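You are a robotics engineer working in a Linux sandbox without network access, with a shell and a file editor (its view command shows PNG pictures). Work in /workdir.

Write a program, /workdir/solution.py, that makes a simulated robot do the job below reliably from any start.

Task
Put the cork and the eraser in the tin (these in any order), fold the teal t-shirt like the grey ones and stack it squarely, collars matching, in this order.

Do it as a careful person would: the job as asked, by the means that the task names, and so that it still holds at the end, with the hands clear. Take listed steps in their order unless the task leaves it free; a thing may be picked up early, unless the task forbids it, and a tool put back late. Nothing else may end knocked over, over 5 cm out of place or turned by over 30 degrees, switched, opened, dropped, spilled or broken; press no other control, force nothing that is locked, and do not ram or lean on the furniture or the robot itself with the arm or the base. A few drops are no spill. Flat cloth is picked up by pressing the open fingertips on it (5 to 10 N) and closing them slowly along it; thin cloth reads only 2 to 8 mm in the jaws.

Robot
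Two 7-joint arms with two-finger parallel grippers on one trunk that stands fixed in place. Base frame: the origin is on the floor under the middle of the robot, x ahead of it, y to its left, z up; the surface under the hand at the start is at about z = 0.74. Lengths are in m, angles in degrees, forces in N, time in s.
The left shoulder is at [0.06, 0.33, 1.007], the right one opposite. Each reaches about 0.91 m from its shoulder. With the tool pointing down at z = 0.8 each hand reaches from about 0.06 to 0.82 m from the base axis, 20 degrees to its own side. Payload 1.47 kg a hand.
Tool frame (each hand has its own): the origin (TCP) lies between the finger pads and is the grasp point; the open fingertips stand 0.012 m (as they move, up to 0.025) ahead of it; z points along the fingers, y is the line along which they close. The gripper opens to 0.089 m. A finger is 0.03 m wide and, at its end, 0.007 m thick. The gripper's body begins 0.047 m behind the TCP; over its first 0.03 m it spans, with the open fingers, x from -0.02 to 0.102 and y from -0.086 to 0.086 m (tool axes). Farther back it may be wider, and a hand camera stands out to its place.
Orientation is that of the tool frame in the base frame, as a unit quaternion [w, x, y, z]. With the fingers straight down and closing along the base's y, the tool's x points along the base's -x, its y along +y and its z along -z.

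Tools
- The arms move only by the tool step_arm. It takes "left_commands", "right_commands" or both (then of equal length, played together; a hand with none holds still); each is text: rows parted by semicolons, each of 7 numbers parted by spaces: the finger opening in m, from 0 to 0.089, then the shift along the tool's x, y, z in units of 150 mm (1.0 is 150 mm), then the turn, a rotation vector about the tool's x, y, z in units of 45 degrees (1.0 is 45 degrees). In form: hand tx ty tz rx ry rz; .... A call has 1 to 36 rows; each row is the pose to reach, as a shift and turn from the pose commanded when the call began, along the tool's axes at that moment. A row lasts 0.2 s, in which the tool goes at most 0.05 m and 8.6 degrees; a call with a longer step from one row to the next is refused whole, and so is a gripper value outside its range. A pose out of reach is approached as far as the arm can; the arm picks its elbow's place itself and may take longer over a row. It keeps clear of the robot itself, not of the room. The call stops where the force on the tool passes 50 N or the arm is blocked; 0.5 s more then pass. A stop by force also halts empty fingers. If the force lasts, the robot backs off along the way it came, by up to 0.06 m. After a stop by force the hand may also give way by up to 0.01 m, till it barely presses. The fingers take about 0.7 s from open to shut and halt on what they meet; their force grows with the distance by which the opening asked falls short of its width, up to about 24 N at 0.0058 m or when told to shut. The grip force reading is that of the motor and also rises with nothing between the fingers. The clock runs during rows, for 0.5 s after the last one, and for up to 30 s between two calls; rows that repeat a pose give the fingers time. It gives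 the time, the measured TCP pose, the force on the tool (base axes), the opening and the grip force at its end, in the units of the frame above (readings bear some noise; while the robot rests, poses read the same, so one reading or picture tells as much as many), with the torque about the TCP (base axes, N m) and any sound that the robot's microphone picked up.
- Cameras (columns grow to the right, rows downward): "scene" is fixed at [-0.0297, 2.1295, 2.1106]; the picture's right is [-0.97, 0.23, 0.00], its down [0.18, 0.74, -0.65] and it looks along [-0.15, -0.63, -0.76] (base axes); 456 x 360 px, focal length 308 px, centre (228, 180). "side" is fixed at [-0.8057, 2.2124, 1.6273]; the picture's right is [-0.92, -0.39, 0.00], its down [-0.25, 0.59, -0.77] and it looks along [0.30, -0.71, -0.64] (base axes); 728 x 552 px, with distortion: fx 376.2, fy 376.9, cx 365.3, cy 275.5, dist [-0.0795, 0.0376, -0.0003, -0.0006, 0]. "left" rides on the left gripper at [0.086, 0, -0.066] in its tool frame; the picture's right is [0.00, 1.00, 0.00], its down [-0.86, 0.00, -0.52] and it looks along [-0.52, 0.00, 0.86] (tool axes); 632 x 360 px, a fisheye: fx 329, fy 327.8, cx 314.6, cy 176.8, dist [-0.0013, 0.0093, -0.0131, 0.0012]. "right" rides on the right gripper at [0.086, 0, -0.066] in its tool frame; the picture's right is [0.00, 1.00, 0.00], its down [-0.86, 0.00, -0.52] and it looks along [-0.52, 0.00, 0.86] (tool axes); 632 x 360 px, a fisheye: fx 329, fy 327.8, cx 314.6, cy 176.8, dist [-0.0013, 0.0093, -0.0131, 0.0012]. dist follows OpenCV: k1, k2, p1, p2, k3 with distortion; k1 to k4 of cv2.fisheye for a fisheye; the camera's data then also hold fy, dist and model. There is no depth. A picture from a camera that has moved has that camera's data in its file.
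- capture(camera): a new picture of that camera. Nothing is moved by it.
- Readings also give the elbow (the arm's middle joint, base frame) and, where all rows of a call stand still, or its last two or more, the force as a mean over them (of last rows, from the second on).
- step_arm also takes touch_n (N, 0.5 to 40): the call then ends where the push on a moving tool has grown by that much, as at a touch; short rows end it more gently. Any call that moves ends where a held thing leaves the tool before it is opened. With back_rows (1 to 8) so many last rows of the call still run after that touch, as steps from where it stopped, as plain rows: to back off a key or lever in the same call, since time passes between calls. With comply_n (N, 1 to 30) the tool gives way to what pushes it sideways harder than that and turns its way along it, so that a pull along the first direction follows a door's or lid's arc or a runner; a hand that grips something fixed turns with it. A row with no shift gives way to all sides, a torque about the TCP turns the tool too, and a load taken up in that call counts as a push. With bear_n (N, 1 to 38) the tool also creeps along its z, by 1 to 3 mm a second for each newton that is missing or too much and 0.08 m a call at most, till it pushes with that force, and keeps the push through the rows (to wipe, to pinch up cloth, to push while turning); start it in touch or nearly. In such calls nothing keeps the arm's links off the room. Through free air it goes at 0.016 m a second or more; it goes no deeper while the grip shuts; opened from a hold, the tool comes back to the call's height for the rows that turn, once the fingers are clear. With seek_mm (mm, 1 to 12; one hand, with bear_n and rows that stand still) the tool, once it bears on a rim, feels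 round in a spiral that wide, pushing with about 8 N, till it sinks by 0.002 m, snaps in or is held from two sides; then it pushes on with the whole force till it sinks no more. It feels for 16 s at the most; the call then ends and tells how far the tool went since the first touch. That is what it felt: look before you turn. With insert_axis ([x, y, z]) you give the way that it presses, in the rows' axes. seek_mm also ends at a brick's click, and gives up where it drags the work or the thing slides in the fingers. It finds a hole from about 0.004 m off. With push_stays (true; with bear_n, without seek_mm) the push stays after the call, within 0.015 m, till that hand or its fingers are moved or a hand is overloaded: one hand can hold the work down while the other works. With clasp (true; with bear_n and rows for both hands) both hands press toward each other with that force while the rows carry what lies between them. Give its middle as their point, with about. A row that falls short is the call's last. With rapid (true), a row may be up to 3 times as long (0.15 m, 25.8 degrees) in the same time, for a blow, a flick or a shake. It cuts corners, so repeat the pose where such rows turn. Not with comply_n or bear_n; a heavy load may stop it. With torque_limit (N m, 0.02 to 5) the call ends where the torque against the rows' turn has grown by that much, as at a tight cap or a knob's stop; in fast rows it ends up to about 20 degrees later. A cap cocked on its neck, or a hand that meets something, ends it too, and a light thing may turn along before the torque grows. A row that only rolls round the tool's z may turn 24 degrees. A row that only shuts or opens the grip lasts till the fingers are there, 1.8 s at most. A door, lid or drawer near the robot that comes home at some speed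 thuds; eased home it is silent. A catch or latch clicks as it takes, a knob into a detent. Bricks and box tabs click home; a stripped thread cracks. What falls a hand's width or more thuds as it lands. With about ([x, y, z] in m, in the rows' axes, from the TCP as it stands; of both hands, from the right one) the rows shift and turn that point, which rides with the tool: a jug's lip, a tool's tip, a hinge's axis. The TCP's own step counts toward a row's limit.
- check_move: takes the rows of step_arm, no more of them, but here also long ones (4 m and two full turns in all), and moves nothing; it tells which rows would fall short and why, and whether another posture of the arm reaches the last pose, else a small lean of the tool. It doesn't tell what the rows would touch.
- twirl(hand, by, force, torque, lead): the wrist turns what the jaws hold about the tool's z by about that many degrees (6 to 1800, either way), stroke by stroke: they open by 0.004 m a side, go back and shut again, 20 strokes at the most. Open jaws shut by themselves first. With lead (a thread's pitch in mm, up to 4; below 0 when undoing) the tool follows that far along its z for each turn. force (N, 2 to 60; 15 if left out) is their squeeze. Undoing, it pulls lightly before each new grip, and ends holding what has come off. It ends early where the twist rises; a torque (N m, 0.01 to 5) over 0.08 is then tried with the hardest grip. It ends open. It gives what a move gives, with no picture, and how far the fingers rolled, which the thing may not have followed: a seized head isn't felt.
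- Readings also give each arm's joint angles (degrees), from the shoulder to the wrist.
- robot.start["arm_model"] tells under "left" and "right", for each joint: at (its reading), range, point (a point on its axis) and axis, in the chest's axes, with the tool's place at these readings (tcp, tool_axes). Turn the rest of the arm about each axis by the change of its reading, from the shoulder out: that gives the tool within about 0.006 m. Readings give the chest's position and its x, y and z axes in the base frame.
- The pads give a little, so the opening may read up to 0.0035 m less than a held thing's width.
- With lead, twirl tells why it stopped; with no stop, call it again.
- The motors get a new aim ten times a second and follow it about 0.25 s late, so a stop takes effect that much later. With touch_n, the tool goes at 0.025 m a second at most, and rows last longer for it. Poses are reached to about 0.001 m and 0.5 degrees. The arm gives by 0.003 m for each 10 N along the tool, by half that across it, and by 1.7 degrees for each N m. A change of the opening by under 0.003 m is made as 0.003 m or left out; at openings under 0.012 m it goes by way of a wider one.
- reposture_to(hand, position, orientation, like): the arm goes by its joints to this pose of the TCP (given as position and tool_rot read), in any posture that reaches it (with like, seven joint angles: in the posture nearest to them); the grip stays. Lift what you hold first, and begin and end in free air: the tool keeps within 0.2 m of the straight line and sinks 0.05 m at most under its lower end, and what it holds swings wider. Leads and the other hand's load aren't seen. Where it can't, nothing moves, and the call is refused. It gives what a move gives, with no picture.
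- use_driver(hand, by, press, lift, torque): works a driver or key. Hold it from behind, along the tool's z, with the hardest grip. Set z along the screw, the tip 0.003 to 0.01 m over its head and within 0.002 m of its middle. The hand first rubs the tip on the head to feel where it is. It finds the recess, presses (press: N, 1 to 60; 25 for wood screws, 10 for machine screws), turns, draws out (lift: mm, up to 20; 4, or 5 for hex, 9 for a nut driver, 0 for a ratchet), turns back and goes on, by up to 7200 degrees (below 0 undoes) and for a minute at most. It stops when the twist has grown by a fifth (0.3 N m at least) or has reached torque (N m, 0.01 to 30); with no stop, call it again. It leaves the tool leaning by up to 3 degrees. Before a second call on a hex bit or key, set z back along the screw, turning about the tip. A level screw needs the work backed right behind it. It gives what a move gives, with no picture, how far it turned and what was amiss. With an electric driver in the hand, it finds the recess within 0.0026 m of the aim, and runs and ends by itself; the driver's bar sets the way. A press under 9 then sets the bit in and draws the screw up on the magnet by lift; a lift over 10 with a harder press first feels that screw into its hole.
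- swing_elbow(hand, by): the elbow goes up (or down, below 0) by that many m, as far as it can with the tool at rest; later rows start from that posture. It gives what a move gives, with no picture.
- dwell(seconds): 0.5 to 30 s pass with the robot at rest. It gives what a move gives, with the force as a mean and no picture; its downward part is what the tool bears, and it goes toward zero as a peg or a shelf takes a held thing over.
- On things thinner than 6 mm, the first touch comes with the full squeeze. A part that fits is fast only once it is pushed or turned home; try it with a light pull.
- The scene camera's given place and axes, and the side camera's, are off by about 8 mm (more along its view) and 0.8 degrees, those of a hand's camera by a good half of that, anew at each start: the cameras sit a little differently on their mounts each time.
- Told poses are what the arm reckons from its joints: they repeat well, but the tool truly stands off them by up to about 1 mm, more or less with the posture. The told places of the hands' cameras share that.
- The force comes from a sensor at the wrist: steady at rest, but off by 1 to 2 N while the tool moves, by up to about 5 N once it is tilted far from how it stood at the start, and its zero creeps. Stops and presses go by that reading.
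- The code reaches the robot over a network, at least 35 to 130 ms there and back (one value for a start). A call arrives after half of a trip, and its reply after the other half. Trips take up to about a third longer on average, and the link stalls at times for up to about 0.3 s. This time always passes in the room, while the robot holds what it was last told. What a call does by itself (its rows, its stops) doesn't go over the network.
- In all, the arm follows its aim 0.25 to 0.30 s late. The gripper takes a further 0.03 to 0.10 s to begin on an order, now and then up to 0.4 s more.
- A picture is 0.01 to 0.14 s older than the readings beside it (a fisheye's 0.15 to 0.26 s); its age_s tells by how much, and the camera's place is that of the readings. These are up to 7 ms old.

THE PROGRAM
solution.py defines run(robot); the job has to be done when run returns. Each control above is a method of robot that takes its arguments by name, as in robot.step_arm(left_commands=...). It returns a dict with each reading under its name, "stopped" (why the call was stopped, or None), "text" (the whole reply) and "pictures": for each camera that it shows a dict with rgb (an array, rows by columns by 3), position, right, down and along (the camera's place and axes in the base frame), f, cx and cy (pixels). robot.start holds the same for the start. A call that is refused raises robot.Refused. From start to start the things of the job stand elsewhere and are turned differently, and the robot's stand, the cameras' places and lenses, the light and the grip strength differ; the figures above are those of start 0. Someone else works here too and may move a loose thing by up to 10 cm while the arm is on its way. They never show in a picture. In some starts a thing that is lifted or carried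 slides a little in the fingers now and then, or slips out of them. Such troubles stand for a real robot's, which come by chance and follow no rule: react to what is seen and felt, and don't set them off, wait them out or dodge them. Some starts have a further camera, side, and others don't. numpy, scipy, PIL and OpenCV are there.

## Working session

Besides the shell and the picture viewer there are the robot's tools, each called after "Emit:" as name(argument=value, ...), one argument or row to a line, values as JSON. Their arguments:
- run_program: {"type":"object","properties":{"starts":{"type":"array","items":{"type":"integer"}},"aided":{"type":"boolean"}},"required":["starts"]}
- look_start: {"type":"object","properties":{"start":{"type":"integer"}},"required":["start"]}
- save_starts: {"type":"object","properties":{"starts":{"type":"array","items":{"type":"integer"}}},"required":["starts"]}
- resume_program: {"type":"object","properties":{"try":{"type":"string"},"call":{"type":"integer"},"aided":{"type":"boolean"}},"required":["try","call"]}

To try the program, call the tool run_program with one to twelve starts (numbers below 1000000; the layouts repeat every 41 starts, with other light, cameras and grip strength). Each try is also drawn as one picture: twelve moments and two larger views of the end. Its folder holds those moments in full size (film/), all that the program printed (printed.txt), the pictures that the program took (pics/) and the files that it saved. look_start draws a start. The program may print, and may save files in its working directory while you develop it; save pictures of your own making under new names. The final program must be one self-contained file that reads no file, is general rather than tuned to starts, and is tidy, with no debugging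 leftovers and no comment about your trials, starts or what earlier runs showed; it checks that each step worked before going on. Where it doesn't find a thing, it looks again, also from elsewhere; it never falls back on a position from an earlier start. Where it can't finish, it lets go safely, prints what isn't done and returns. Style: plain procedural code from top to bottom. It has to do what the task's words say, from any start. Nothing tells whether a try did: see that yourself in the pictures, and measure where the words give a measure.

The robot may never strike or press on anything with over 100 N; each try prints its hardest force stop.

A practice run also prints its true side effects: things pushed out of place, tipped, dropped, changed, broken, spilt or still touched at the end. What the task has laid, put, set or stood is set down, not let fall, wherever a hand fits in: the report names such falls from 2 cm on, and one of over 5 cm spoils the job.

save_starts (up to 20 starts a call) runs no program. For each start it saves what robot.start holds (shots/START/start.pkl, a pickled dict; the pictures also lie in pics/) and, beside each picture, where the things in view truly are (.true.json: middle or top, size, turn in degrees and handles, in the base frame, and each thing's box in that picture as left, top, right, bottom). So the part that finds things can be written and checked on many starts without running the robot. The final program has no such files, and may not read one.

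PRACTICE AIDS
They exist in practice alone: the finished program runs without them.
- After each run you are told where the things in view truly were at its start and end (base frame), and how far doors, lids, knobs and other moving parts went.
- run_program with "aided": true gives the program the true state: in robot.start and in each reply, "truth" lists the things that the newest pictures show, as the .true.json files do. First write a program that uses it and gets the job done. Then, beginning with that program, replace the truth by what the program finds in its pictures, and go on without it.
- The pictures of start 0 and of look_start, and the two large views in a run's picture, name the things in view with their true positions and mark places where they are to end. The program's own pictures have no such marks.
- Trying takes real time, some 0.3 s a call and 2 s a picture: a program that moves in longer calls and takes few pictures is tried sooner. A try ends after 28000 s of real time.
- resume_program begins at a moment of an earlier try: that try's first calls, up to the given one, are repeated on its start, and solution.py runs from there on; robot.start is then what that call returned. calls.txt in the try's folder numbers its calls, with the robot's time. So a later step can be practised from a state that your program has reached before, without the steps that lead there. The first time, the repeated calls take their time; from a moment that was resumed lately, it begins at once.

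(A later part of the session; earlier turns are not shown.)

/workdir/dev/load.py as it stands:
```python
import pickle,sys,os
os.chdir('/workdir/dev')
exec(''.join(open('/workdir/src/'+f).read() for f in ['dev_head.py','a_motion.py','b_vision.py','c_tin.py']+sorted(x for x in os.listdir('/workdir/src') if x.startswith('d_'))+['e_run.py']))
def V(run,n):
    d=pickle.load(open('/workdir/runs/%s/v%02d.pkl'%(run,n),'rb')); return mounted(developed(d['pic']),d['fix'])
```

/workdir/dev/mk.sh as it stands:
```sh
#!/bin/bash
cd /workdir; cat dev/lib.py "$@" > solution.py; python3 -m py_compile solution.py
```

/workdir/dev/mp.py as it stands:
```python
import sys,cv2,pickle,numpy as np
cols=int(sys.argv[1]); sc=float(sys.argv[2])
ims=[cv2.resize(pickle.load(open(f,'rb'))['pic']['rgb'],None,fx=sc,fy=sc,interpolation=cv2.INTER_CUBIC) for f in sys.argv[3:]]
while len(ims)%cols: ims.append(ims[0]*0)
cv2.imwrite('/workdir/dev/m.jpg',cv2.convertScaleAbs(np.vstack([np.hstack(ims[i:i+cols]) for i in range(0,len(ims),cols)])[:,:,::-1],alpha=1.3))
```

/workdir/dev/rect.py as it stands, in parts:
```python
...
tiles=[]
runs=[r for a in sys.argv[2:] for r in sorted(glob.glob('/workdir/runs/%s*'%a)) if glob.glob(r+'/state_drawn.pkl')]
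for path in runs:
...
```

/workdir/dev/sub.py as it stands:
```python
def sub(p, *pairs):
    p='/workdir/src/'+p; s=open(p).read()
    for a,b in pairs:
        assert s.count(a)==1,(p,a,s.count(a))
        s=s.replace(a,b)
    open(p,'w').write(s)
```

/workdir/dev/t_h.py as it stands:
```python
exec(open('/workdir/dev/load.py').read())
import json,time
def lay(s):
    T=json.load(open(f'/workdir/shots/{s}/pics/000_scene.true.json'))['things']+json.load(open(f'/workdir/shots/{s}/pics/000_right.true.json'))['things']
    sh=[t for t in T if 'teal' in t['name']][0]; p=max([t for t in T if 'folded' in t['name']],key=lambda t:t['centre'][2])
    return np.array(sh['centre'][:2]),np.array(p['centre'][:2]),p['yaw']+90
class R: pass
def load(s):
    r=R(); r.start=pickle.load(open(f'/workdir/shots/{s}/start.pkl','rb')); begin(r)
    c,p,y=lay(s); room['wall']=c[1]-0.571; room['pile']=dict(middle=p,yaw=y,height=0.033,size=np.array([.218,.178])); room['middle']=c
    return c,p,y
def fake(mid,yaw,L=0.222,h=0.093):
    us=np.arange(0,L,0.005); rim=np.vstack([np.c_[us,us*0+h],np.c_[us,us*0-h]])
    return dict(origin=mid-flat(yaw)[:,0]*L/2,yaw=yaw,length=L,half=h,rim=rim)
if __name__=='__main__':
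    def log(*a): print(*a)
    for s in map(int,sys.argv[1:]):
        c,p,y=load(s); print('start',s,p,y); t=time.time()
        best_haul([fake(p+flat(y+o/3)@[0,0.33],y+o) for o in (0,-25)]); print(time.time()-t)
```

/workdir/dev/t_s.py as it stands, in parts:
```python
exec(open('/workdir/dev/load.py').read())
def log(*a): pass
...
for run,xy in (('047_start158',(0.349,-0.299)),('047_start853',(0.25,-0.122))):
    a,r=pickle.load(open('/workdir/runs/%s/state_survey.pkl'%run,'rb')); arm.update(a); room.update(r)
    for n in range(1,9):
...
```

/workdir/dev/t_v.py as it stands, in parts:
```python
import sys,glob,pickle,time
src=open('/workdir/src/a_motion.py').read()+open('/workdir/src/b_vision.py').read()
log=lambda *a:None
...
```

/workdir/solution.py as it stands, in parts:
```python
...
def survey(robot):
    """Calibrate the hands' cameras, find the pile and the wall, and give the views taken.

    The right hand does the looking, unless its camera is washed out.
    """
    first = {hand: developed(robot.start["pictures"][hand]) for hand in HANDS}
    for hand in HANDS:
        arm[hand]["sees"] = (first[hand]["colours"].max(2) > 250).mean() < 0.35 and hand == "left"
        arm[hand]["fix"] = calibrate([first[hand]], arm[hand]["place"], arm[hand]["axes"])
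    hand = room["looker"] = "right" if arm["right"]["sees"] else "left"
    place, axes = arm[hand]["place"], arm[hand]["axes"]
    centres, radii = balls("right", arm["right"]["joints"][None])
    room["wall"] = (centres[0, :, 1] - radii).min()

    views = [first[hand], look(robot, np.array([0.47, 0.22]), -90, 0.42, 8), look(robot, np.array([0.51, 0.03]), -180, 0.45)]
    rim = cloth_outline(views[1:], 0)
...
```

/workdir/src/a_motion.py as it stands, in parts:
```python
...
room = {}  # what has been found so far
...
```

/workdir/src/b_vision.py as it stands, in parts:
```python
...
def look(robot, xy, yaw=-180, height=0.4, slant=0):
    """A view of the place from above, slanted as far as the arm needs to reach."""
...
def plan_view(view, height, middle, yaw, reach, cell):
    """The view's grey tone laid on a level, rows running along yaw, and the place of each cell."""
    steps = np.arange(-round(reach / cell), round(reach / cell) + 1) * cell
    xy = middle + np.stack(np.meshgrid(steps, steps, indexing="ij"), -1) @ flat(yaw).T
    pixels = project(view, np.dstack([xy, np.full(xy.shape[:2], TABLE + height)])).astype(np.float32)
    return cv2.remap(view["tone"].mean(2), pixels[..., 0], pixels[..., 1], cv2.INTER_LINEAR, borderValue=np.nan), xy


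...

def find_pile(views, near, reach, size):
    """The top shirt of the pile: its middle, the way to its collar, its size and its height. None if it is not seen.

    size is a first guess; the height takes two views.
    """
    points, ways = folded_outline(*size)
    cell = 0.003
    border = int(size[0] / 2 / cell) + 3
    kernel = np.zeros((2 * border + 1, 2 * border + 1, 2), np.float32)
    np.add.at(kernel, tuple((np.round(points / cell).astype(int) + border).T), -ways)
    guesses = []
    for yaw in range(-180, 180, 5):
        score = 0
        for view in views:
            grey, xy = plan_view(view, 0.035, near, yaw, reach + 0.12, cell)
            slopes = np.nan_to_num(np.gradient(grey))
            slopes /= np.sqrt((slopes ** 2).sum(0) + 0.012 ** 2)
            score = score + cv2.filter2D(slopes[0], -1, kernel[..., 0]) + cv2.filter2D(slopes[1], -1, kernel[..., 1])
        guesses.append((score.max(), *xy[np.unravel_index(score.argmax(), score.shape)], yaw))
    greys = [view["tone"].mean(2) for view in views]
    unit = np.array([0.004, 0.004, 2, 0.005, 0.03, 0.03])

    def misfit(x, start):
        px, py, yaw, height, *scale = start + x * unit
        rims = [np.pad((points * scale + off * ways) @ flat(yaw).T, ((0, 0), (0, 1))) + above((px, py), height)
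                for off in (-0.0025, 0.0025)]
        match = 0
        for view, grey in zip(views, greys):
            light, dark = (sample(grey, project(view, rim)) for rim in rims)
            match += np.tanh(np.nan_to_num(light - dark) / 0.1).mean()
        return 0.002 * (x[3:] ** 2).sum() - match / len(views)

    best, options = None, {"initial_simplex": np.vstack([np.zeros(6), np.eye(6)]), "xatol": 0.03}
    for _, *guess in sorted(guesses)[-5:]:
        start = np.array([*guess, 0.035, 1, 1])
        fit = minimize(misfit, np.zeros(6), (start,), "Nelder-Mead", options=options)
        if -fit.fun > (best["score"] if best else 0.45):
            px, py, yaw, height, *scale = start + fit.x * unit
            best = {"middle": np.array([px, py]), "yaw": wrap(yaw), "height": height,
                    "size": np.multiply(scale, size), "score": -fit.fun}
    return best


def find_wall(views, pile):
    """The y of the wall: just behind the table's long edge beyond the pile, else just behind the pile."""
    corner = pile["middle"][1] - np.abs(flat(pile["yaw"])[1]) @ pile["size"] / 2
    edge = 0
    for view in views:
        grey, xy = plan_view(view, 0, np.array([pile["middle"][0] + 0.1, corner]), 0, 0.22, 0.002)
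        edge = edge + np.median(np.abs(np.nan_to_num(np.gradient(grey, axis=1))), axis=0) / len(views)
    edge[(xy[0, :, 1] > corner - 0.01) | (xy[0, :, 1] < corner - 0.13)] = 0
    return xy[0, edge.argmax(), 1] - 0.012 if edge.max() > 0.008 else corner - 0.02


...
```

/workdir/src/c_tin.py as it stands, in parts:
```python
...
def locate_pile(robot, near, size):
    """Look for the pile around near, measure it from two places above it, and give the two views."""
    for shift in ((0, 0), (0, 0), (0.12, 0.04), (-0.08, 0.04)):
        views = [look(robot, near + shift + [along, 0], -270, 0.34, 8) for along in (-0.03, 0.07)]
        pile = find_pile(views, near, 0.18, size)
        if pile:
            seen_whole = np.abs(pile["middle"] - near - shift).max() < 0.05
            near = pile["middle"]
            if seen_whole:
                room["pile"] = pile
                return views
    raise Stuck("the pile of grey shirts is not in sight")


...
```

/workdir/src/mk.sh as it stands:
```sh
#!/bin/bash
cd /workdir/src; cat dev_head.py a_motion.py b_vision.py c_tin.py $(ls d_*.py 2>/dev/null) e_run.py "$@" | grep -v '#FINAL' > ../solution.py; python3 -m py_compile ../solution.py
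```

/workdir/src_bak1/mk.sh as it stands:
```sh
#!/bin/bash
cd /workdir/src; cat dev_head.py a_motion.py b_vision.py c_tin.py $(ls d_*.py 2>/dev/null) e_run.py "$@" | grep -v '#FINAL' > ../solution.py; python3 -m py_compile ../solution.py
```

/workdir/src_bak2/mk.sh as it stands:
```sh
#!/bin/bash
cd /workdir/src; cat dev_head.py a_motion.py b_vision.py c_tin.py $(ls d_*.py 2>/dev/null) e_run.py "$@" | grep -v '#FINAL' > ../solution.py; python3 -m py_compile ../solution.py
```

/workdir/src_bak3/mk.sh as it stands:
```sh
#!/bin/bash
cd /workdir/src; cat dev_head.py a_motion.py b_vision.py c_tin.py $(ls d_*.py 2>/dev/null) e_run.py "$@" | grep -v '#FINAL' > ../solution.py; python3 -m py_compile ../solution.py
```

```bash
cd /workdir; python3 dev/rep.py 070 | cut -c1-200 | grep -v 'swing left 0'; grep -n 'survey\| pile \|calibrated' runs/070_*/log.txt | cut -c1-330; tail -50 runs/070_start34/log.txt | cut -c1-160; python3 dev/mp.py 3 0.7 runs/070_start34/v0[345].pkl $(ls runs/070_start34/v*.pkl | tail -9)
```

```text
070_start6 hover 2 grips 2 pinches 5 slides 1 | w 332 331 251 252 181 183 183 190 | len 0.2215 OFF  [ 0.0006 -0.0012] 0.4 top []
      315.7 swing left 1.16 low 0.098 0.098 0.121 wall 0.352 stray 0.422 2
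070_start34 hover 2 grips 2 pinches 4 slides 0 | w 331 257 258 187 187 | len 0.2202 OFF  top []
      0.0 swing right 0.31 low 0.122 0.122 0.122 wall -0.008 stray 0.052 2
      0.0 swing right 0.15 low 0.122 0.122 0.122 wall -0.004 stray 0.020 1
      0.0 swing right 0.03 low 0.122 0.122 0.122 wall -0.001 stray 0.006 0
      42.2 !! new posture for carrying
      68.4 swing right 0.02 low 0.122 0.108 0.108 wall 0.032 stray 0.193 2
      91.2 swing right 0.01 low 0.122 0.122 0.122 wall 0.020 stray 0.077 2
      260.2 !! Traceback (most recent call last):
070_start414149 hover 2 grips 2 pinches 5 slides 2 | w 332 258 258 185 187 188 188 190 | len 0.2273 OFF  [ 0.0013 -0.0075] 0.4 top []
runs/070_start34/log.txt:1:   0.0 calibrated [-3.1854 -4.7576 -7.6395] [ 0.0592 -0.0407  0.1197] True
runs/070_start34/log.txt:2:   0.0 calibrated [ 3.86   -4.2686  3.6987] [ 0.093   0.0735 -0.0777] True
runs/070_start34/log.txt:17:  18.3 calibrated [-3.7332 -5.058  -7.8066] [-0.0599  0.1977  0.2884] True
runs/070_start34/log.txt:24:  24.4 survey [0.4607 0.0731] -0.5009558180814242 {'middle': array([ 0.3986, -0.3698]), 'yaw': 2.516295144093476, 'height': 0.0233107545075159, 'size': array([0.2254, 0.1847]), 'score': 0.6690140229899044} {'middle': array([ 0.6422, -0.3511]), 'yaw': 68, 'score': 0.8823653}
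runs/070_start34/log.txt:25:  24.4 == checkpoint survey
runs/070_start34/log.txt:177:    raise Stuck("the pile of grey shirts is not in sight")
runs/070_start34/log.txt:178:<run_path>.Stuck: the pile of grey shirts is not in sight
runs/070_start414149/log.txt:1:   0.0 calibrated [-0.7777  0.4855  8.6459] [ 0.0233 -0.0554 -0.1772] True
runs/070_start414149/log.txt:2:   0.0 calibrated [-4.4696 -2.2673  6.0462] [ 0.0652 -0.0972  0.0569] True
runs/070_start414149/log.txt:13:  15.3 calibrated [-1.4057  0.6545  8.4311] [ 0.1838  0.2657 -0.1363] True
runs/070_start414149/log.txt:20:  21.7 survey [0.5116 0.0241] -0.5498069598221664 {'middle': array([ 0.4425, -0.3714]), 'yaw': 0.7917419721881345, 'height': 0.026692192328573422, 'size': array([0.2228, 0.1858]), 'score': 0.6365335838463723} {'middle': array([ 0.6737, -0.4121]), 'yaw': 100, 'score': 0.85757285}
runs/070_start414149/log.txt:21:  21.7 == checkpoint survey
runs/070_start414149/log.txt:161: 263.4 pile {'middle': array([ 0.4419, -0.3716]), 'yaw': 0.6758559928770467, 'height': 0.02644337550477073, 'size': array([0.2239, 0.1856]), 'score': 0.6388845476325687}
runs/070_start6/log.txt:1:   0.0 calibrated [ 5.4353 -3.0663 -2.7569] [0.0469 0.1541 0.1312] True
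runs/070_start6/log.txt:2:   0.0 calibrated [ 2.9311 -0.5038  0.4945] [0.0116 0.1206 0.2452] True
runs/070_start6/log.txt:13:  15.6 calibrated [ 5.9266 -2.5626 -2.932 ] [ 0.2703 -0.1392  0.2381] True
runs/070_start6/log.txt:26:  26.1 survey [0.4601 0.0174] -0.552244400097242 {'middle': array([ 0.3783, -0.4245]), 'yaw': 2.6375881532010226, 'height': 0.03495330994846166, 'size': array([0.2181, 0.1776]), 'score': 0.7356743855650273} {'middle': array([ 0.6494, -0.3874]), 'yaw': 68, 'score': 0.79802865}
runs/070_start6/log.txt:27:  26.1 == checkpoint survey
runs/070_start6/log.txt:151: 239.0 pile {'middle': array([ 0.3786, -0.4241]), 'yaw': 2.5999243789878506, 'height': 0.02960584578817417, 'size': array([0.2212, 0.1795]), 'score': 0.7301957470140755}
 214.6 pressed | l tip=[0.6588 0.14   0.004 ] F=[-0.5  1.3  4.9] w=0.0403 | r tip=[0.6634 0.0072 0.0041] F=[-0.8 -1.5  5.4] w=0.0400
 217.3 pinched | l tip=[0.6399 0.1388 0.0048] F=[ 1.6 -0.5  5.9] w=0.0020 | r tip=[0.645  0.0074 0.0048] F=[1.  0.1 5.5] w=0.0059
 219.5 tugged | l tip=[0.6964 0.1432 0.0095] F=[-0.1 -0.4  0.4] w=0.0020 | r tip=[0.6999 0.0052 0.0084] F=[-0.1  1.1  0.1] w=0.0029
 226.8 over | l tip=[0.3116 0.1359 0.0268] F=[ 0.1 -0.2  0.7] w=0.0020 | r tip=[0.3119 0.0029 0.0252] F=[0.  0.4 0.7] w=0.0029
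 233.0 swing right 0.00 low 0.122 0.122 0.122 wall 0.031 stray 0.103 2
 237.1 plan ['left'] 0.00 gap 0.262 wall 0.046 faults 0.00 0.00
 237.1 swing left 0.00 low 0.122 0.122 0.122 wall 0.522 stray 0.011 2
 240.4 picture v18
 240.4 cloth [0.4864 0.0661] yaw 178.5 len 0.2202 half 0.0937
 240.4    left  [95. 95. 94. 91. 92.] right [99. 95. 94. 93. 92.]
 240.4    end   [220. 219. 221. 210. 205. 204. 208. 219. 210.]
 240.4 == checkpoint bundle
 240.4 plan ['left'] 0.00 gap 0.142 wall 0.046 faults 0.00 0.00
 240.4 swing left 0.00 low 0.122 0.122 0.122 wall 0.184 stray 0.019 2
 243.4 picture v19
 243.4 plan ['left'] 0.00 gap 0.162 wall 0.046 faults 0.00 0.00
 243.4 swing left 0.00 low 0.122 0.122 0.122 wall 0.182 stray 0.004 2
 244.8 picture v20
 244.8 plan ['left'] 0.00 gap 0.142 wall 0.046 faults 0.00 0.00
 244.8 swing left 0.00 low 0.122 0.122 0.122 wall 0.181 stray 0.004 2
 247.8 picture v21
 247.8 plan ['left'] 0.00 gap 0.162 wall 0.046 faults 0.00 0.00
 247.8 swing left 0.00 low 0.122 0.122 0.122 wall 0.181 stray 0.004 2
 249.3 picture v22
 249.3 plan ['left'] 0.00 gap 0.186 wall 0.046 faults 0.00 0.00
 249.3 swing left 0.00 low 0.122 0.122 0.122 wall 0.183 stray 0.001 2
 252.3 picture v23
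 252.3 plan ['left'] 0.00 gap 0.222 wall 0.046 faults 0.00 0.00
 252.3 swing left 0.00 low 0.122 0.122 0.122 wall 0.218 stray 0.009 2
 254.0 picture v24
 254.0 plan ['left'] 0.00 gap 0.136 wall 0.046 faults 0.00 0.00
 254.0 swing left 0.00 low 0.122 0.122 0.122 wall 0.199 stray 0.049 2
 258.1 picture v25
 258.1 plan ['left'] 0.00 gap 0.162 wall 0.046 faults 0.00 0.00
 258.1 swing left 0.00 low 0.122 0.122 0.122 wall 0.224 stray 0.005 2
 260.2 picture v26
 260.2 !! Traceback (most recent call last):
  File "solution.py", line 1397, in run
    stack(robot, bundle)
    ~~~~~^^^^^^^^^^^^^^^
  File "solution.py", line 1347, in stack
    locate_pile(robot, room["pile"]["middle"], room["pile"]["size"])
    ~~~~~~~~~~~^^^^^^^^^^^^^^^^^^^^^^^^^^^^^^^^^^^^^^^^^^^^^^^^^^^^^
  File "solution.py", line 788, in locate_pile
    raise Stuck("the pile of grey shirts is not in sight")
<run_path>.Stuck: the pile of grey shirts is not in sight

 260.2 swing left 0.48 low 0.122 0.122 0.122 wall 0.227 stray 0.285 2
 260.2 swing left 0.00 low 0.122 0.122 0.122 wall 0.227 stray 0.067 1
 264.9 swing left 0.00 low 0.122 0.122 0.122 wall 0.673 stray 0.069 1
```

View /workdir/dev/m.jpg

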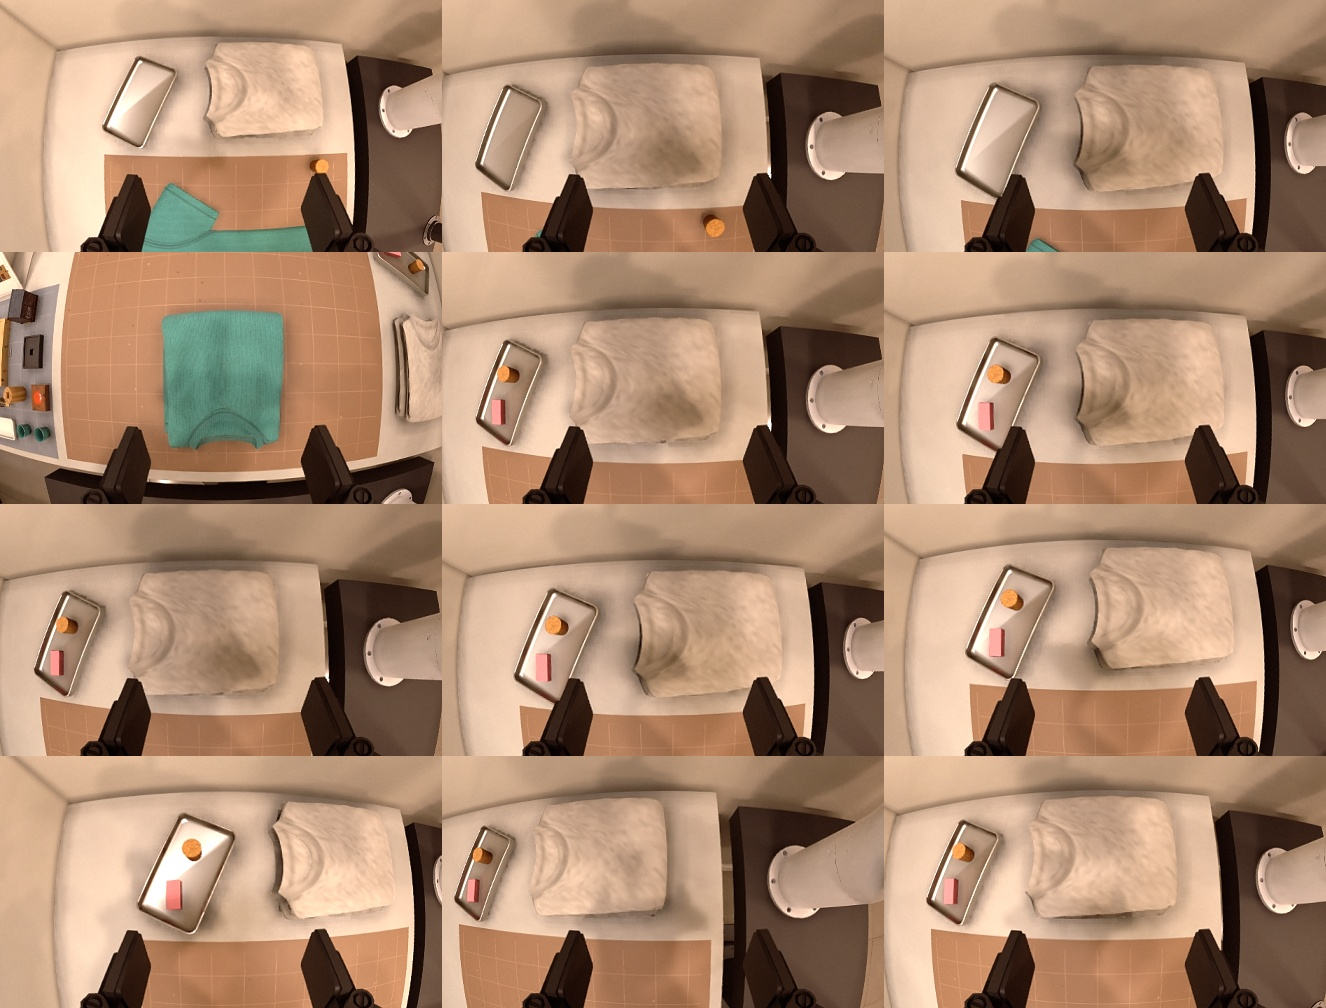

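```bash
cd /workdir/dev; cat > t_p2.py <<'E'
exec(open('/workdir/dev/load.py').read())
def log(*a): pass
import inspect
src=open('/workdir/src/b_vision.py').read(); src=src[src.index('def find_pile'):src.index('def find_wall')]
src=src.replace("        if -fit.fun >","        print('   ',np.round(_,1),np.round(guess,3),np.round(start+fit.x*unit,3),round(-fit.fun,3))\n        if -fit.fun >")
exec(src)
run='070_start34'
for ids in ((4,5),(19,20),(23,24)):
    vs=[V(run,i) for i in ids]
    for size in ([0.2254,0.1847],[0.218,0.178]):
        print(ids,size); find_pile(vs,np.array([0.3986,-0.3698]),0.18,np.array(size))
E
python3 t_p2.py
```

```text
(4, 5) [0.2254, 0.1847]
    242.2 [  0.618  -0.377 175.   ] [  0.621  -0.381 178.105   0.037   0.981   1.   ] 0.306
    243.0 [   0.699   -0.382 -180.   ] [   0.702   -0.383 -181.117    0.035    0.996    0.997] 0.407
    257.1 [ 0.505 -0.379  5.   ] [ 0.507 -0.379  2.233  0.033  1.002  1.043] 0.361
    290.8 [ 0.507 -0.373 -5.   ] [ 0.508 -0.373 -4.386  0.037  0.974  1.017] 0.325
    303.4 [ 0.507 -0.382  0.   ] [ 0.506 -0.38   1.858  0.034  1.001  1.029] 0.362
(4, 5) [0.218, 0.178]
    239.4 [   0.7     -0.377 -175.   ] [   0.695   -0.38  -176.143    0.04     1.047    0.985] 0.311
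    251.1 [   0.699   -0.385 -180.   ] [   0.699   -0.385 -181.015    0.037    1.02     1.004] 0.416
    299.3 [ 0.507 -0.37  -5.   ] [ 0.508 -0.372 -5.1    0.036  1.     1.029] 0.324
    337.0 [ 0.399 -0.367  0.   ] [ 0.399 -0.37   2.567  0.023  1.035  1.038] 0.67
    366.6 [ 0.399 -0.37   5.   ] [ 0.399 -0.37   2.537  0.023  1.035  1.038] 0.67
(19, 20) [0.2254, 0.1847]
    242.2 [  0.657  -0.38  175.   ] [  0.658  -0.383 177.878   0.034   1.002   0.987] 0.335
    244.0 [  0.512  -0.354 -15.   ] [  0.513  -0.357 -13.104   0.038   1.013   1.042] 0.279
    265.8 [ 0.508 -0.378  5.   ] [ 0.508 -0.378  2.365  0.033  1.005  1.034] 0.382
    281.1 [ 0.51  -0.368 -5.   ] [ 0.506 -0.366 -0.922  0.035  0.981  0.991] 0.365
    310.5 [ 0.507 -0.367  0.   ] [ 0.506 -0.366  0.109  0.03   0.999  1.016] 0.373
(19, 20) [0.218, 0.178]
    237.6 [   0.66    -0.382 -180.   ] [   0.657   -0.382 -181.948    0.037    1.023    1.017] 0.342
    253.1 [  0.514  -0.372 -10.   ] [ 0.515 -0.372 -7.37   0.035  0.986  1.029] 0.326
    301.6 [ 0.507 -0.37  -5.   ] [ 0.509 -0.367 -0.843  0.033  0.979  1.039] 0.363
    348.4 [ 0.401 -0.367  5.   ] [ 0.4   -0.367  2.518  0.029  1.011  1.015] 0.695
    378.3 [ 0.402 -0.364  0.   ] [ 0.4   -0.367  2.471  0.029  1.011  1.014] 0.695
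(23, 24) [0.2254, 0.1847]
    275.8 [   0.372   -0.372 -175.   ] [   0.375   -0.372 -174.473    0.035    0.965    0.987] 0.41
    291.0 [   0.52    -0.239 -125.   ] [   0.516   -0.243 -125.824    0.035    1.04     1.021] 0.35
    297.9 [   0.521   -0.238 -130.   ] [   0.519   -0.238 -129.407    0.035    1.012    1.006] 0.354
    312.2 [ 0.51  -0.367  0.   ] [ 0.508 -0.366  0.694  0.036  1.005  0.991] 0.306
    331.4 [ 0.402 -0.373  5.   ] [ 0.401 -0.367  2.797  0.038  0.955  0.953] 0.724
(23, 24) [0.218, 0.178]
    278.9 [   0.519   -0.245 -125.   ] [   0.518   -0.246 -127.636    0.037    1.03     1.003] 0.361
    283.6 [   0.528   -0.239 -130.   ] [   0.52    -0.239 -129.75     0.036    1.021    1.024] 0.348
    288.3 [   0.375   -0.372 -175.   ] [   0.375   -0.372 -174.686    0.036    0.991    1.017] 0.415
    381.2 [ 0.399 -0.367  0.   ] [ 0.402 -0.367  2.811  0.039  0.984  0.986] 0.736
    452.9 [ 0.399 -0.37   5.   ] [ 0.402 -0.367  2.8    0.038  0.985  0.986] 0.736
```

```bash
cd /workdir/dev; python3 - <<'E'
from sub import sub
sub('b_vision.py',
('''    for yaw in range(-180, 180, 5):
        score = 0
        for view in views:
            grey, xy = plan_view(view, 0.035, near, yaw, reach + 0.12, cell)
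''','''    for yaw, zoom in itertools.product(range(-180, 180, 5), (0.96, 1, 1.04)):
        score = 0
        for view in views:
            grey, xy = plan_view(view, 0.035, near, yaw, reach + 0.12, zoom * cell)
'''),
('''score.shape)], yaw))
''','''score.shape)], yaw, 0.035, zoom, zoom))
'''),
('''    for _, *guess in sorted(guesses)[-5:]:
        start = np.array([*guess, 0.035, 1, 1])
''','''    for start in np.array(sorted(guesses)[-8:])[:, 1:]:
'''))
sub('c_tin.py',
('''    for shift in ((0, 0), (0, 0), (0.12, 0.04), (-0.08, 0.04)):
        views = [look(robot, near + shift + [along, 0], -270, 0.34, 8) for along in (-0.03, 0.07)]
        pile = find_pile(views, near, 0.18, size)
        if pile:
            seen_whole = np.abs(pile["middle"] - near - shift).max() < 0.05
            near = pile["middle"]
            if seen_whole:
                room["pile"] = pile
                return views
''','''    aim = near
    for shift in ((0.1, 0.04), (-0.08, 0.04), (0, 0.1), (0.03, 0), (0, 0)):
        views = [look(robot, aim + [along, 0], -270, 0.34, 8) for along in (-0.03, 0.07)]
        pile = find_pile(views, aim, 0.18, size)
        if pile and np.abs(pile["middle"] - aim).max() < 0.05:
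            room["pile"] = pile
            return views
        aim = pile["middle"] if pile else near + shift
'''))
E
cat > t_p3.py <<'E'
exec(open('/workdir/dev/load.py').read())
import glob,time,re
def log(*a): pass
for path in [r for a in sys.argv[1:] for r in sorted(glob.glob('/workdir/runs/%s*'%a))]:
    run=path.split('/')[-1]; L=open(path+'/log.txt').read().split('\n')
    S=pickle.load(open(path+'/state_survey.pkl','rb')); p=S[1]['pile']; fix=S[0][S[1].get('looker','right')]['fix']
    idx=[k for k,l in enumerate(L) if re.match(r' *\S+ pile ',l)]
    n=[int(l.split('v')[-1]) for l in L[:idx[0]] if ' picture v' in l][-1] if idx else 20 if '34' in run[-2:] else 5
    old=eval(L[idx[0]].split(' pile ')[1].replace('array','np.array')) if idx else p
    vs=[V(run,n-1),V(run,n)]; out=[]; t=time.time()
    for k in (0.95,1,1.05):
        q=find_pile(vs,p['middle'],0.18,p['size']*k)
        out.append('none' if q is None else '%s h%.0f %s s%.2f'%(np.round(1000*(q['middle']-old['middle'])),1000*q['height'],np.round(1000*q['size']),q['score']))
    print(run,'old h%.0f,%.0f'%(1000*p['height'],1000*old['height']),np.round(1000*p['size']),'|',' | '.join(out),'%.1fs'%((time.time()-t)/3),flush=True)
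E
(python3 t_p3.py 058 070 > /tmp/a.txt & python3 t_p3.py 063 > /tmp/b.txt; wait); cat /tmp/a.txt /tmp/b.txt
```

```text
058_start161955 old h30,32 [221. 180.] | [-0.  0.] h33 [219. 179.] s0.76 | [0. 0.] h33 [219. 179.] s0.76 | [-0.  0.] h33 [220. 179.] s0.76 4.5s
058_start192675 old h33,33 [218. 178.] | [ 0. -0.] h33 [219. 178.] s0.78 | [ 0. -0.] h33 [219. 178.] s0.78 | [ 0. -0.] h33 [219. 178.] s0.78 4.5s
058_start275090 old h29,33 [222. 180.] | [-0.  0.] h33 [219. 178.] s0.80 | [ 0. -0.] h33 [219. 178.] s0.80 | [ 0. -0.] h33 [219. 178.] s0.80 4.6s
058_start333717 old h33,32 [218. 178.] | [-0. -0.] h32 [218. 178.] s0.76 | [-0.  0.] h32 [218. 178.] s0.76 | [-0. -0.] h32 [219. 179.] s0.76 4.6s
058_start457569 old h34,33 [218. 178.] | [-0.  0.] h34 [218. 178.] s0.76 | [-0. -0.] h33 [218. 178.] s0.76 | [-0.  0.] h34 [218. 178.] s0.76 4.8s
058_start466170 old h33,32 [219. 179.] | [0. 0.] h32 [219. 179.] s0.78 | [0. 0.] h32 [220. 179.] s0.79 | [0. 0.] h32 [220. 179.] s0.79 4.8s
058_start604671 old h33,33 [219. 179.] | [0. 0.] h34 [218. 178.] s0.79 | [0. 0.] h33 [219. 178.] s0.80 | [-0.  0.] h33 [218. 178.] s0.80 4.8s
058_start622484 old h31,32 [220. 180.] | [-0.  0.] h32 [219. 179.] s0.76 | [0. 0.] h32 [219. 179.] s0.76 | [ 0. -0.] h32 [220. 179.] s0.76 4.8s
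058_start748543 old h33,32 [219. 179.] | [-0.  0.] h33 [219. 179.] s0.75 | [-0.  0.] h32 [220. 179.] s0.76 | [-0. -0.] h33 [219. 179.] s0.76 4.7s
058_start753195 old h32,34 [219. 179.] | [-0. -0.] h34 [218. 178.] s0.80 | [-0. -0.] h34 [218. 178.] s0.80 | [-0. -0.] h33 [219. 178.] s0.80 4.5s
058_start835092 old h33,29 [218. 178.] | [-0. -0.] h30 [220. 179.] s0.74 | [ 0. -0.] h29 [221. 180.] s0.74 | [-0.  0.] h29 [220. 180.] s0.74 4.6s
058_start959888 old h31,31 [220. 180.] | [0. 0.] h31 [220. 180.] s0.76 | [ 0. -0.] h31 [220. 180.] s0.76 | [-0. -0.] h32 [220. 179.] s0.76 4.3s
070_start34 old h23,23 [225. 185.] | [2. 2.] h29 [221. 181.] s0.70 | [2. 2.] h29 [221. 181.] s0.69 | none 4.2s
070_start414149 old h27,26 [223. 186.] | [0. 0.] h27 [224. 185.] s0.64 | [-0. -1.] h28 [223. 182.] s0.64 | none 4.1s
070_start6 old h35,30 [218. 178.] | [-0. -0.] h30 [221. 179.] s0.73 | [0. 0.] h30 [221. 180.] s0.73 | [-0. -0.] h30 [221. 180.] s0.73 4.4s
063_start140591 old h32,28 [220. 180.] | [ 0. -0.] h28 [222. 182.] s0.77 | [0. 0.] h28 [222. 182.] s0.77 | [ 0. -0.] h28 [223. 182.] s0.77 4.5s
063_start260019 old h33,31 [218. 178.] | [0. 0.] h32 [219. 179.] s0.74 | [ 0. -0.] h31 [219. 179.] s0.74 | [0. 0.] h32 [219. 179.] s0.74 4.6s
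063_start367623 old h31,31 [220. 180.] | [0. 0.] h32 [219. 179.] s0.75 | [ 0. -0.] h31 [220. 180.] s0.75 | [0. 0.] h31 [220. 180.] s0.75 4.6s
063_start414149 old h34,34 [221. 181.] | [0. 0.] h36 [219. 180.] s0.47 | [ 0. -0.] h36 [220. 180.] s0.47 | [ 0. -0.] h35 [220. 180.] s0.47 4.3s
063_start454268 old h34,32 [218. 178.] | [-0.  0.] h32 [219. 179.] s0.77 | [-0.  0.] h32 [219. 179.] s0.78 | [ 0. -0.] h32 [220. 179.] s0.78 4.6s
063_start457971 old h32,33 [219. 182.] | [0. 0.] h34 [219. 179.] s0.77 | [-0.  0.] h33 [219. 179.] s0.77 | [0. 0.] h34 [219. 179.] s0.77 4.7s
063_start498493 old h33,32 [218. 178.] | [-0. -0.] h33 [218. 178.] s0.77 | [-0. -0.] h32 [218. 179.] s0.78 | [-0. -0.] h32 [218. 179.] s0.78 4.8s
063_start634547 old h35,34 [217. 178.] | [ 0. -0.] h34 [218. 178.] s0.76 | [ 0. -0.] h34 [218. 178.] s0.77 | [ 0. -0.] h33 [218. 178.] s0.77 4.8s
063_start646220 old h30,31 [220. 180.] | [-0.  0.] h32 [219. 179.] s0.78 | [-0.  0.] h31 [220. 179.] s0.79 | [-0. -0.] h31 [220. 179.] s0.79 4.8s
063_start671344 old h33,32 [218. 178.] | [0. 0.] h32 [219. 179.] s0.71 | [-0. -0.] h32 [219. 179.] s0.71 | [-0. -0.] h31 [219. 180.] s0.71 4.7s
063_start853529 old h30,34 [220. 181.] | [0. 0.] h35 [218. 180.] s0.74 | [0. 0.] h34 [218. 180.] s0.74 | [ 0. -0.] h34 [218. 181.] s0.74 4.6s
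063_start894086 old h32,28 [219. 179.] | [-0.  0.] h29 [221. 181.] s0.78 | [-0. -0.] h28 [222. 181.] s0.79 | [-0.  0.] h29 [222. 181.] s0.79 4.4s
```

```bash
cd /workdir; bash src/mk.sh; sed -i 's/\.mean() < 0.35$/.mean() < 0.35 and hand == "left"/' solution.py; grep -n '"sees"\] =' solution.py
```

```text
748:        arm[hand]["sees"] = (first[hand]["colours"].max(2) > 250).mean() < 0.35 and hand == "left"
```

Emit:
run_program(
  starts=[34,11,26,37,20],
)

```text
start 34: the program ran to its end; ended at 370 s after 183 calls; force stops 0; side effects: none; picture: runs/071_start34/film.png
truly, at the start (base frame, m): cork middle [0.297, -0.217, 0.757], turned -174.0 degrees; tin top [0.642, -0.347, 0.744], turned -113.0 degrees; eraser middle [0.35, 0.347, 0.748], turned 146.0 degrees; teal t-shirt middle [0.471, 0.07, 0.742], its own corners (two of the hem, then the upper outer ends) [[0.24, -0.097, 0.742], [0.24, 0.236, 0.742], [0.586, 0.322, 0.743], [0.586, -0.182, 0.743]], the middle of its top edge [0.674, 0.07, 0.742], 100% lying open; folded grey t-shirt middle [0.4, -0.368, 0.771], turned -89.0 degrees; folded grey t-shirt middle [0.41, -0.364, 0.75], turned -91.0 degrees; tin middle [0.642, -0.347, 0.75], turned -113.0 degrees; palette middle [0.343, 0.433, 0.749], turned -90.0 degrees; model cradle middle [0.436, 0.46, 0.747], turned -90.0 degrees; thimble cup middle [0.27, 0.431, 0.753], turned -90.0 degrees; coal store middle [0.532, 0.49, 0.774], turned -90.0 degrees; wooden painting handle middle [0.348, 0.503, 0.768], turned -90.0 degrees; thimble cup middle [0.27, 0.493, 0.753], turned -90.0 degrees
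truly, at the end (base frame, m): cork middle [0.63, -0.373, 0.761], turned 167.0 degrees; tin top [0.642, -0.347, 0.744], turned -113.0 degrees; eraser middle [0.658, -0.313, 0.752], turned 92.0 degrees; teal t-shirt middle [0.392, -0.366, 0.794], its own corners (two of the hem, then the upper outer ends) [[0.488, -0.33, 0.793], [0.477, -0.398, 0.789], [0.41, -0.323, 0.804], [0.418, -0.332, 0.805]], the middle of its top edge [0.5, -0.348, 0.787], 28% lying open; purple brush middle [0.324, 0.616, 0.756], turned 1.0 degrees; drip tray middle [0.265, 0.629, 0.746], turned -90.0 degrees; wooden painting handle middle [0.348, 0.503, 0.768], turned -90.0 degrees; thimble cup middle [0.27, 0.493, 0.753], turned -90.0 degrees; thimble cup middle [0.27, 0.431, 0.753], turned -90.0 degrees; red round brush middle [0.282, 0.822, 0.756], turned 1.0 degrees; palette middle [0.343, 0.433, 0.749], turned -90.0 degrees; red round brush middle [0.324, 0.822, 0.756], turned 1.0 degrees; model cradle middle [0.436, 0.46, 0.747], turned -90.0 degrees; coal store middle [0.532, 0.49, 0.774], turned -90.0 degrees

start 11: the program ran to its end; ended at 341 s after 165 calls; force stops 0; side effects: none; picture: runs/071_start11/film.png
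truly, at the start (base frame, m): cork middle [0.32, -0.166, 0.757], turned -106.0 degrees; tin top [0.652, -0.258, 0.744], turned -89.0 degrees; eraser middle [0.432, 0.353, 0.748], turned -26.0 degrees; teal t-shirt middle [0.471, 0.07, 0.742], its own corners (two of the hem, then the upper outer ends) [[0.24, -0.097, 0.742], [0.24, 0.236, 0.742], [0.586, 0.322, 0.743], [0.586, -0.182, 0.743]], the middle of its top edge [0.674, 0.07, 0.742], 100% lying open; folded grey t-shirt middle [0.364, -0.332, 0.771], turned -108.0 degrees; folded grey t-shirt middle [0.373, -0.33, 0.75], turned -111.0 degrees; tin middle [0.652, -0.258, 0.75], turned -89.0 degrees; palette middle [0.343, 0.433, 0.749], turned -90.0 degrees; model cradle middle [0.436, 0.46, 0.747], turned -90.0 degrees
truly, at the end (base frame, m): cork middle [0.652, -0.289, 0.761], turned -135.0 degrees; tin top [0.652, -0.258, 0.744], turned -89.0 degrees; eraser middle [0.653, -0.229, 0.752], turned -80.0 degrees; teal t-shirt middle [0.362, -0.327, 0.793], its own corners (two of the hem, then the upper outer ends) [[0.463, -0.325, 0.791], [0.433, -0.384, 0.792], [0.408, -0.285, 0.801], [0.411, -0.284, 0.801]], the middle of its top edge [0.462, -0.371, 0.783], 28% lying open; purple brush middle [0.324, 0.616, 0.756], turned 1.0 degrees; drip tray middle [0.265, 0.629, 0.746], turned -90.0 degrees; wooden painting handle middle [0.348, 0.503, 0.768], turned -90.0 degrees; thimble cup middle [0.27, 0.493, 0.753], turned -90.0 degrees; thimble cup middle [0.27, 0.431, 0.753], turned -90.0 degrees; red round brush middle [0.282, 0.822, 0.756], turned 1.0 degrees; palette middle [0.343, 0.433, 0.749], turned -90.0 degrees; red round brush middle [0.324, 0.822, 0.756], turned 1.0 degrees; model cradle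 middle [0.436, 0.46, 0.747], turned -90.0 degrees; coal store middle [0.532, 0.49, 0.774], turned -90.0 degrees

start 26: the program ran to its end; ended at 342 s after 171 calls; force stops 0; side effects: none; picture: runs/071_start26/film.png
truly, at the start (base frame, m): cork middle [0.447, -0.167, 0.757], turned -66.0 degrees; tin top [0.679, -0.35, 0.744], turned -60.0 degrees; eraser middle [0.379, 0.31, 0.748], turned 3.0 degrees; teal t-shirt middle [0.471, 0.07, 0.742], its own corners (two of the hem, then the upper outer ends) [[0.24, -0.096, 0.742], [0.239, 0.237, 0.742], [0.586, 0.323, 0.743], [0.586, -0.182, 0.743]], the middle of its top edge [0.674, 0.07, 0.742], 100% lying open; tin middle [0.679, -0.35, 0.75], turned -60.0 degrees; folded grey t-shirt middle [0.344, -0.376, 0.771], turned -90.0 degrees; folded grey t-shirt middle [0.354, -0.373, 0.75], turned -93.0 degrees; palette middle [0.343, 0.433, 0.749], turned -90.0 degrees; model cradle middle [0.436, 0.46, 0.747], turned -90.0 degrees; thimble cup middle [0.27, 0.431, 0.753], turned -90.0 degrees; coal store middle [0.532, 0.49, 0.774], turned -90.0 degrees; wooden painting handle middle [0.348, 0.503, 0.768], turned -90.0 degrees
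truly, at the end (base frame, m): cork middle [0.698, -0.374, 0.761], turned -92.0 degrees; tin top [0.679, -0.349, 0.744], turned -60.0 degrees; eraser middle [0.656, -0.319, 0.752], turned 2.0 degrees; teal t-shirt middle [0.336, -0.38, 0.792], its own corners (two of the hem, then the upper outer ends) [[0.435, -0.344, 0.791], [0.429, -0.42, 0.79], [0.372, -0.346, 0.804], [0.348, -0.334, 0.804]], the middle of its top edge [0.447, -0.394, 0.783], 29% lying open; purple brush middle [0.324, 0.616, 0.756], turned 1.0 degrees; drip tray middle [0.265, 0.629, 0.746], turned -90.0 degrees; wooden painting handle middle [0.348, 0.503, 0.768], turned -90.0 degrees; thimble cup middle [0.27, 0.493, 0.753], turned -90.0 degrees; thimble cup middle [0.27, 0.431, 0.753], turned -90.0 degrees; red round brush middle [0.282, 0.822, 0.756], turned 1.0 degrees; palette middle [0.343, 0.433, 0.749], turned -90.0 degrees; red round brush middle [0.324, 0.822, 0.756], turned 1.0 degrees; model cradle middle [0.436, 0.46, 0.747], turned -90.0 degrees; coal store middle [0.532, 0.49, 0.774], turned -90.0 degrees

start 37: the program ran to its end; ended at 369 s after 189 calls; force stops 0; side effects: none; picture: runs/071_start37/film.png
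truly, at the start (base frame, m): cork middle [0.255, -0.208, 0.757], turned -103.0 degrees; tin top [0.698, -0.328, 0.744], turned -56.0 degrees; eraser middle [0.274, 0.293, 0.748], turned -137.0 degrees; teal t-shirt middle [0.471, 0.07, 0.742], its own corners (two of the hem, then the upper outer ends) [[0.24, -0.096, 0.742], [0.239, 0.237, 0.742], [0.586, 0.323, 0.743], [0.586, -0.182, 0.743]], the middle of its top edge [0.674, 0.07, 0.742], 100% lying open; folded grey t-shirt middle [0.403, -0.363, 0.771], turned -95.0 degrees; folded grey t-shirt middle [0.413, -0.365, 0.75], turned -98.0 degrees; tin middle [0.698, -0.328, 0.75], turned -56.0 degrees
truly, at the end (base frame, m): cork middle [0.707, -0.352, 0.761], turned -105.0 degrees; tin top [0.698, -0.328, 0.744], turned -56.0 degrees; eraser middle [0.68, -0.295, 0.752], turned -177.0 degrees; teal t-shirt middle [0.395, -0.362, 0.793], its own corners (two of the hem, then the upper outer ends) [[0.489, -0.335, 0.792], [0.479, -0.404, 0.789], [0.423, -0.316, 0.805], [0.418, -0.315, 0.802]], the middle of its top edge [0.504, -0.363, 0.784], 28% lying open; purple brush middle [0.324, 0.616, 0.756], turned 1.0 degrees; drip tray middle [0.265, 0.629, 0.746], turned -90.0 degrees; wooden painting handle middle [0.348, 0.503, 0.768], turned -90.0 degrees; thimble cup middle [0.27, 0.493, 0.753], turned -90.0 degrees; thimble cup middle [0.27, 0.431, 0.753], turned -90.0 degrees; palette middle [0.343, 0.433, 0.749], turned -90.0 degrees; model cradle middle [0.436, 0.46, 0.747], turned -90.0 degrees; coal store middle [0.532, 0.49, 0.774], turned -90.0 degrees

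start 20: the program ran to its end; ended at 343 s after 168 calls; force stops 0; side effects: none; picture: runs/071_start20/film.png
truly, at the start (base frame, m): cork middle [0.42, -0.122, 0.757], turned -55.0 degrees; tin top [0.697, -0.286, 0.744], turned -91.0 degrees; eraser middle [0.256, 0.272, 0.748], turned -64.0 degrees; teal t-shirt middle [0.471, 0.07, 0.742], its own corners (two of the hem, then the upper outer ends) [[0.24, -0.097, 0.742], [0.24, 0.236, 0.742], [0.586, 0.322, 0.743], [0.586, -0.182, 0.743]], the middle of its top edge [0.674, 0.07, 0.742], 100% lying open; folded grey t-shirt middle [0.375, -0.337, 0.771], turned -78.0 degrees; folded grey t-shirt middle [0.385, -0.324, 0.75], turned -81.0 degrees; palette middle [0.343, 0.433, 0.749], turned -90.0 degrees; tin middle [0.697, -0.286, 0.75], turned -91.0 degrees; model cradle middle [0.436, 0.46, 0.747], turned -90.0 degrees; thimble cup middle [0.27, 0.431, 0.753], turned -90.0 degrees; coal store middle [0.532, 0.49, 0.774], turned -90.0 degrees; wooden painting handle middle [0.348, 0.503, 0.768], turned -90.0 degrees
truly, at the end (base frame, m): cork middle [0.698, -0.317, 0.761], turned -83.0 degrees; tin top [0.698, -0.286, 0.744], turned -91.0 degrees; eraser middle [0.696, -0.257, 0.752], turned -173.0 degrees; teal t-shirt middle [0.37, -0.336, 0.793], its own corners (two of the hem, then the upper outer ends) [[0.466, -0.283, 0.792], [0.464, -0.354, 0.795], [0.385, -0.284, 0.8], [0.376, -0.27, 0.805]], the middle of its top edge [0.474, -0.315, 0.789], 27% lying open; purple brush middle [0.324, 0.616, 0.756], turned 1.0 degrees; drip tray middle [0.265, 0.629, 0.746], turned -90.0 degrees; wooden painting handle middle [0.348, 0.503, 0.768], turned -90.0 degrees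; thimble cup middle [0.27, 0.493, 0.753], turned -90.0 degrees; thimble cup middle [0.27, 0.431, 0.753], turned -90.0 degrees; red round brush middle [0.282, 0.822, 0.756], turned 1.0 degrees; palette middle [0.343, 0.433, 0.749], turned -90.0 degrees; red round brush middle [0.324, 0.822, 0.756], turned 1.0 degrees; model cradle middle [0.436, 0.46, 0.747], turned -90.0 degrees; coal store middle [0.532, 0.49, 0.774], turned -90.0 degrees
```

```bash
cd /workdir; python3 dev/rep.py 071 | cut -c1-200 | grep -v 'swing \(left\|right\) 0'; python3 dev/rect.py sf 071 070
```

```text
071_start11 hover 2 grips 2 pinches 5 slides 1 | w 332 332 253 254 179 178 175 185 | len 0.2214 OFF  [0.0055 0.0018] -3.6 top []
071_start20 hover 2 grips 2 pinches 5 slides 1 | w 331 331 252 254 182 184 182 184 | len 0.2159 OFF  [ 0.0016 -0.0002] -1.5 top []
      263.0 refused right [-10. -25. 14. 81. 7. 123. -24.] [ 57. 14. -6. 118. 2. 48. 51.]
071_start26 hover 2 grips 2 pinches 5 slides 1 | w 330 257 258 189 191 189 194 | len 0.2201 OFF  [ 0.0006 -0.0034] -3.3 top []
      310.1 !! left hand out of reach, approached as far as the arm can: row 5 (row 5: the arm would meet the other arm; short by 0.005 m and 0.0 degrees)
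      315.0 !! left hand out of reach, approached as far as the arm can: row 6 (row 6: the arm would meet the other arm; short by 0.016 m and 0.0 degrees)
      315.0 play ended: short 0.0321 
      316.6 refused right [-125. -1. 128. 129. -31. 74. 22.] [-10. -25. 14. 81. 7. 124. -24.]
      316.6 refused right [-125. -1. 128. 129. -31. 74. 22.] [-61. -23. 65. 106. -4. 103. -3.]
      318.6 refused right [-85. -40. 87. 111. 7. 96. -5.] [-61. -23. 65. 106. -4. 103. -3.]
      318.6 plan ['left'] 2.96 gap -0.064 wall 0.110 faults 0.00 0.00
071_start34 hover 3 grips 3 pinches 5 slides 1 | w 331 256 258 179 177 173 184 | len 0.2228 OFF  [-0.0001 -0.0028] -0.3 top []
      45.5 !! rows would meet the wall
      80.5 !! new posture for carrying
071_start37 hover 2 grips 2 pinches 6 slides 1 | w 331 257 258 185 183 188 184 184 189 | len 0.2200 OFF  [ 0.0001 -0.0023] -0.4 top []
      43.1 !! new posture for carrying
      112.4 refused right [-11. -26. 14. 81. 7. 124. -24.] [ 71. 32. -0. 90. -1. 62. -109.]
```

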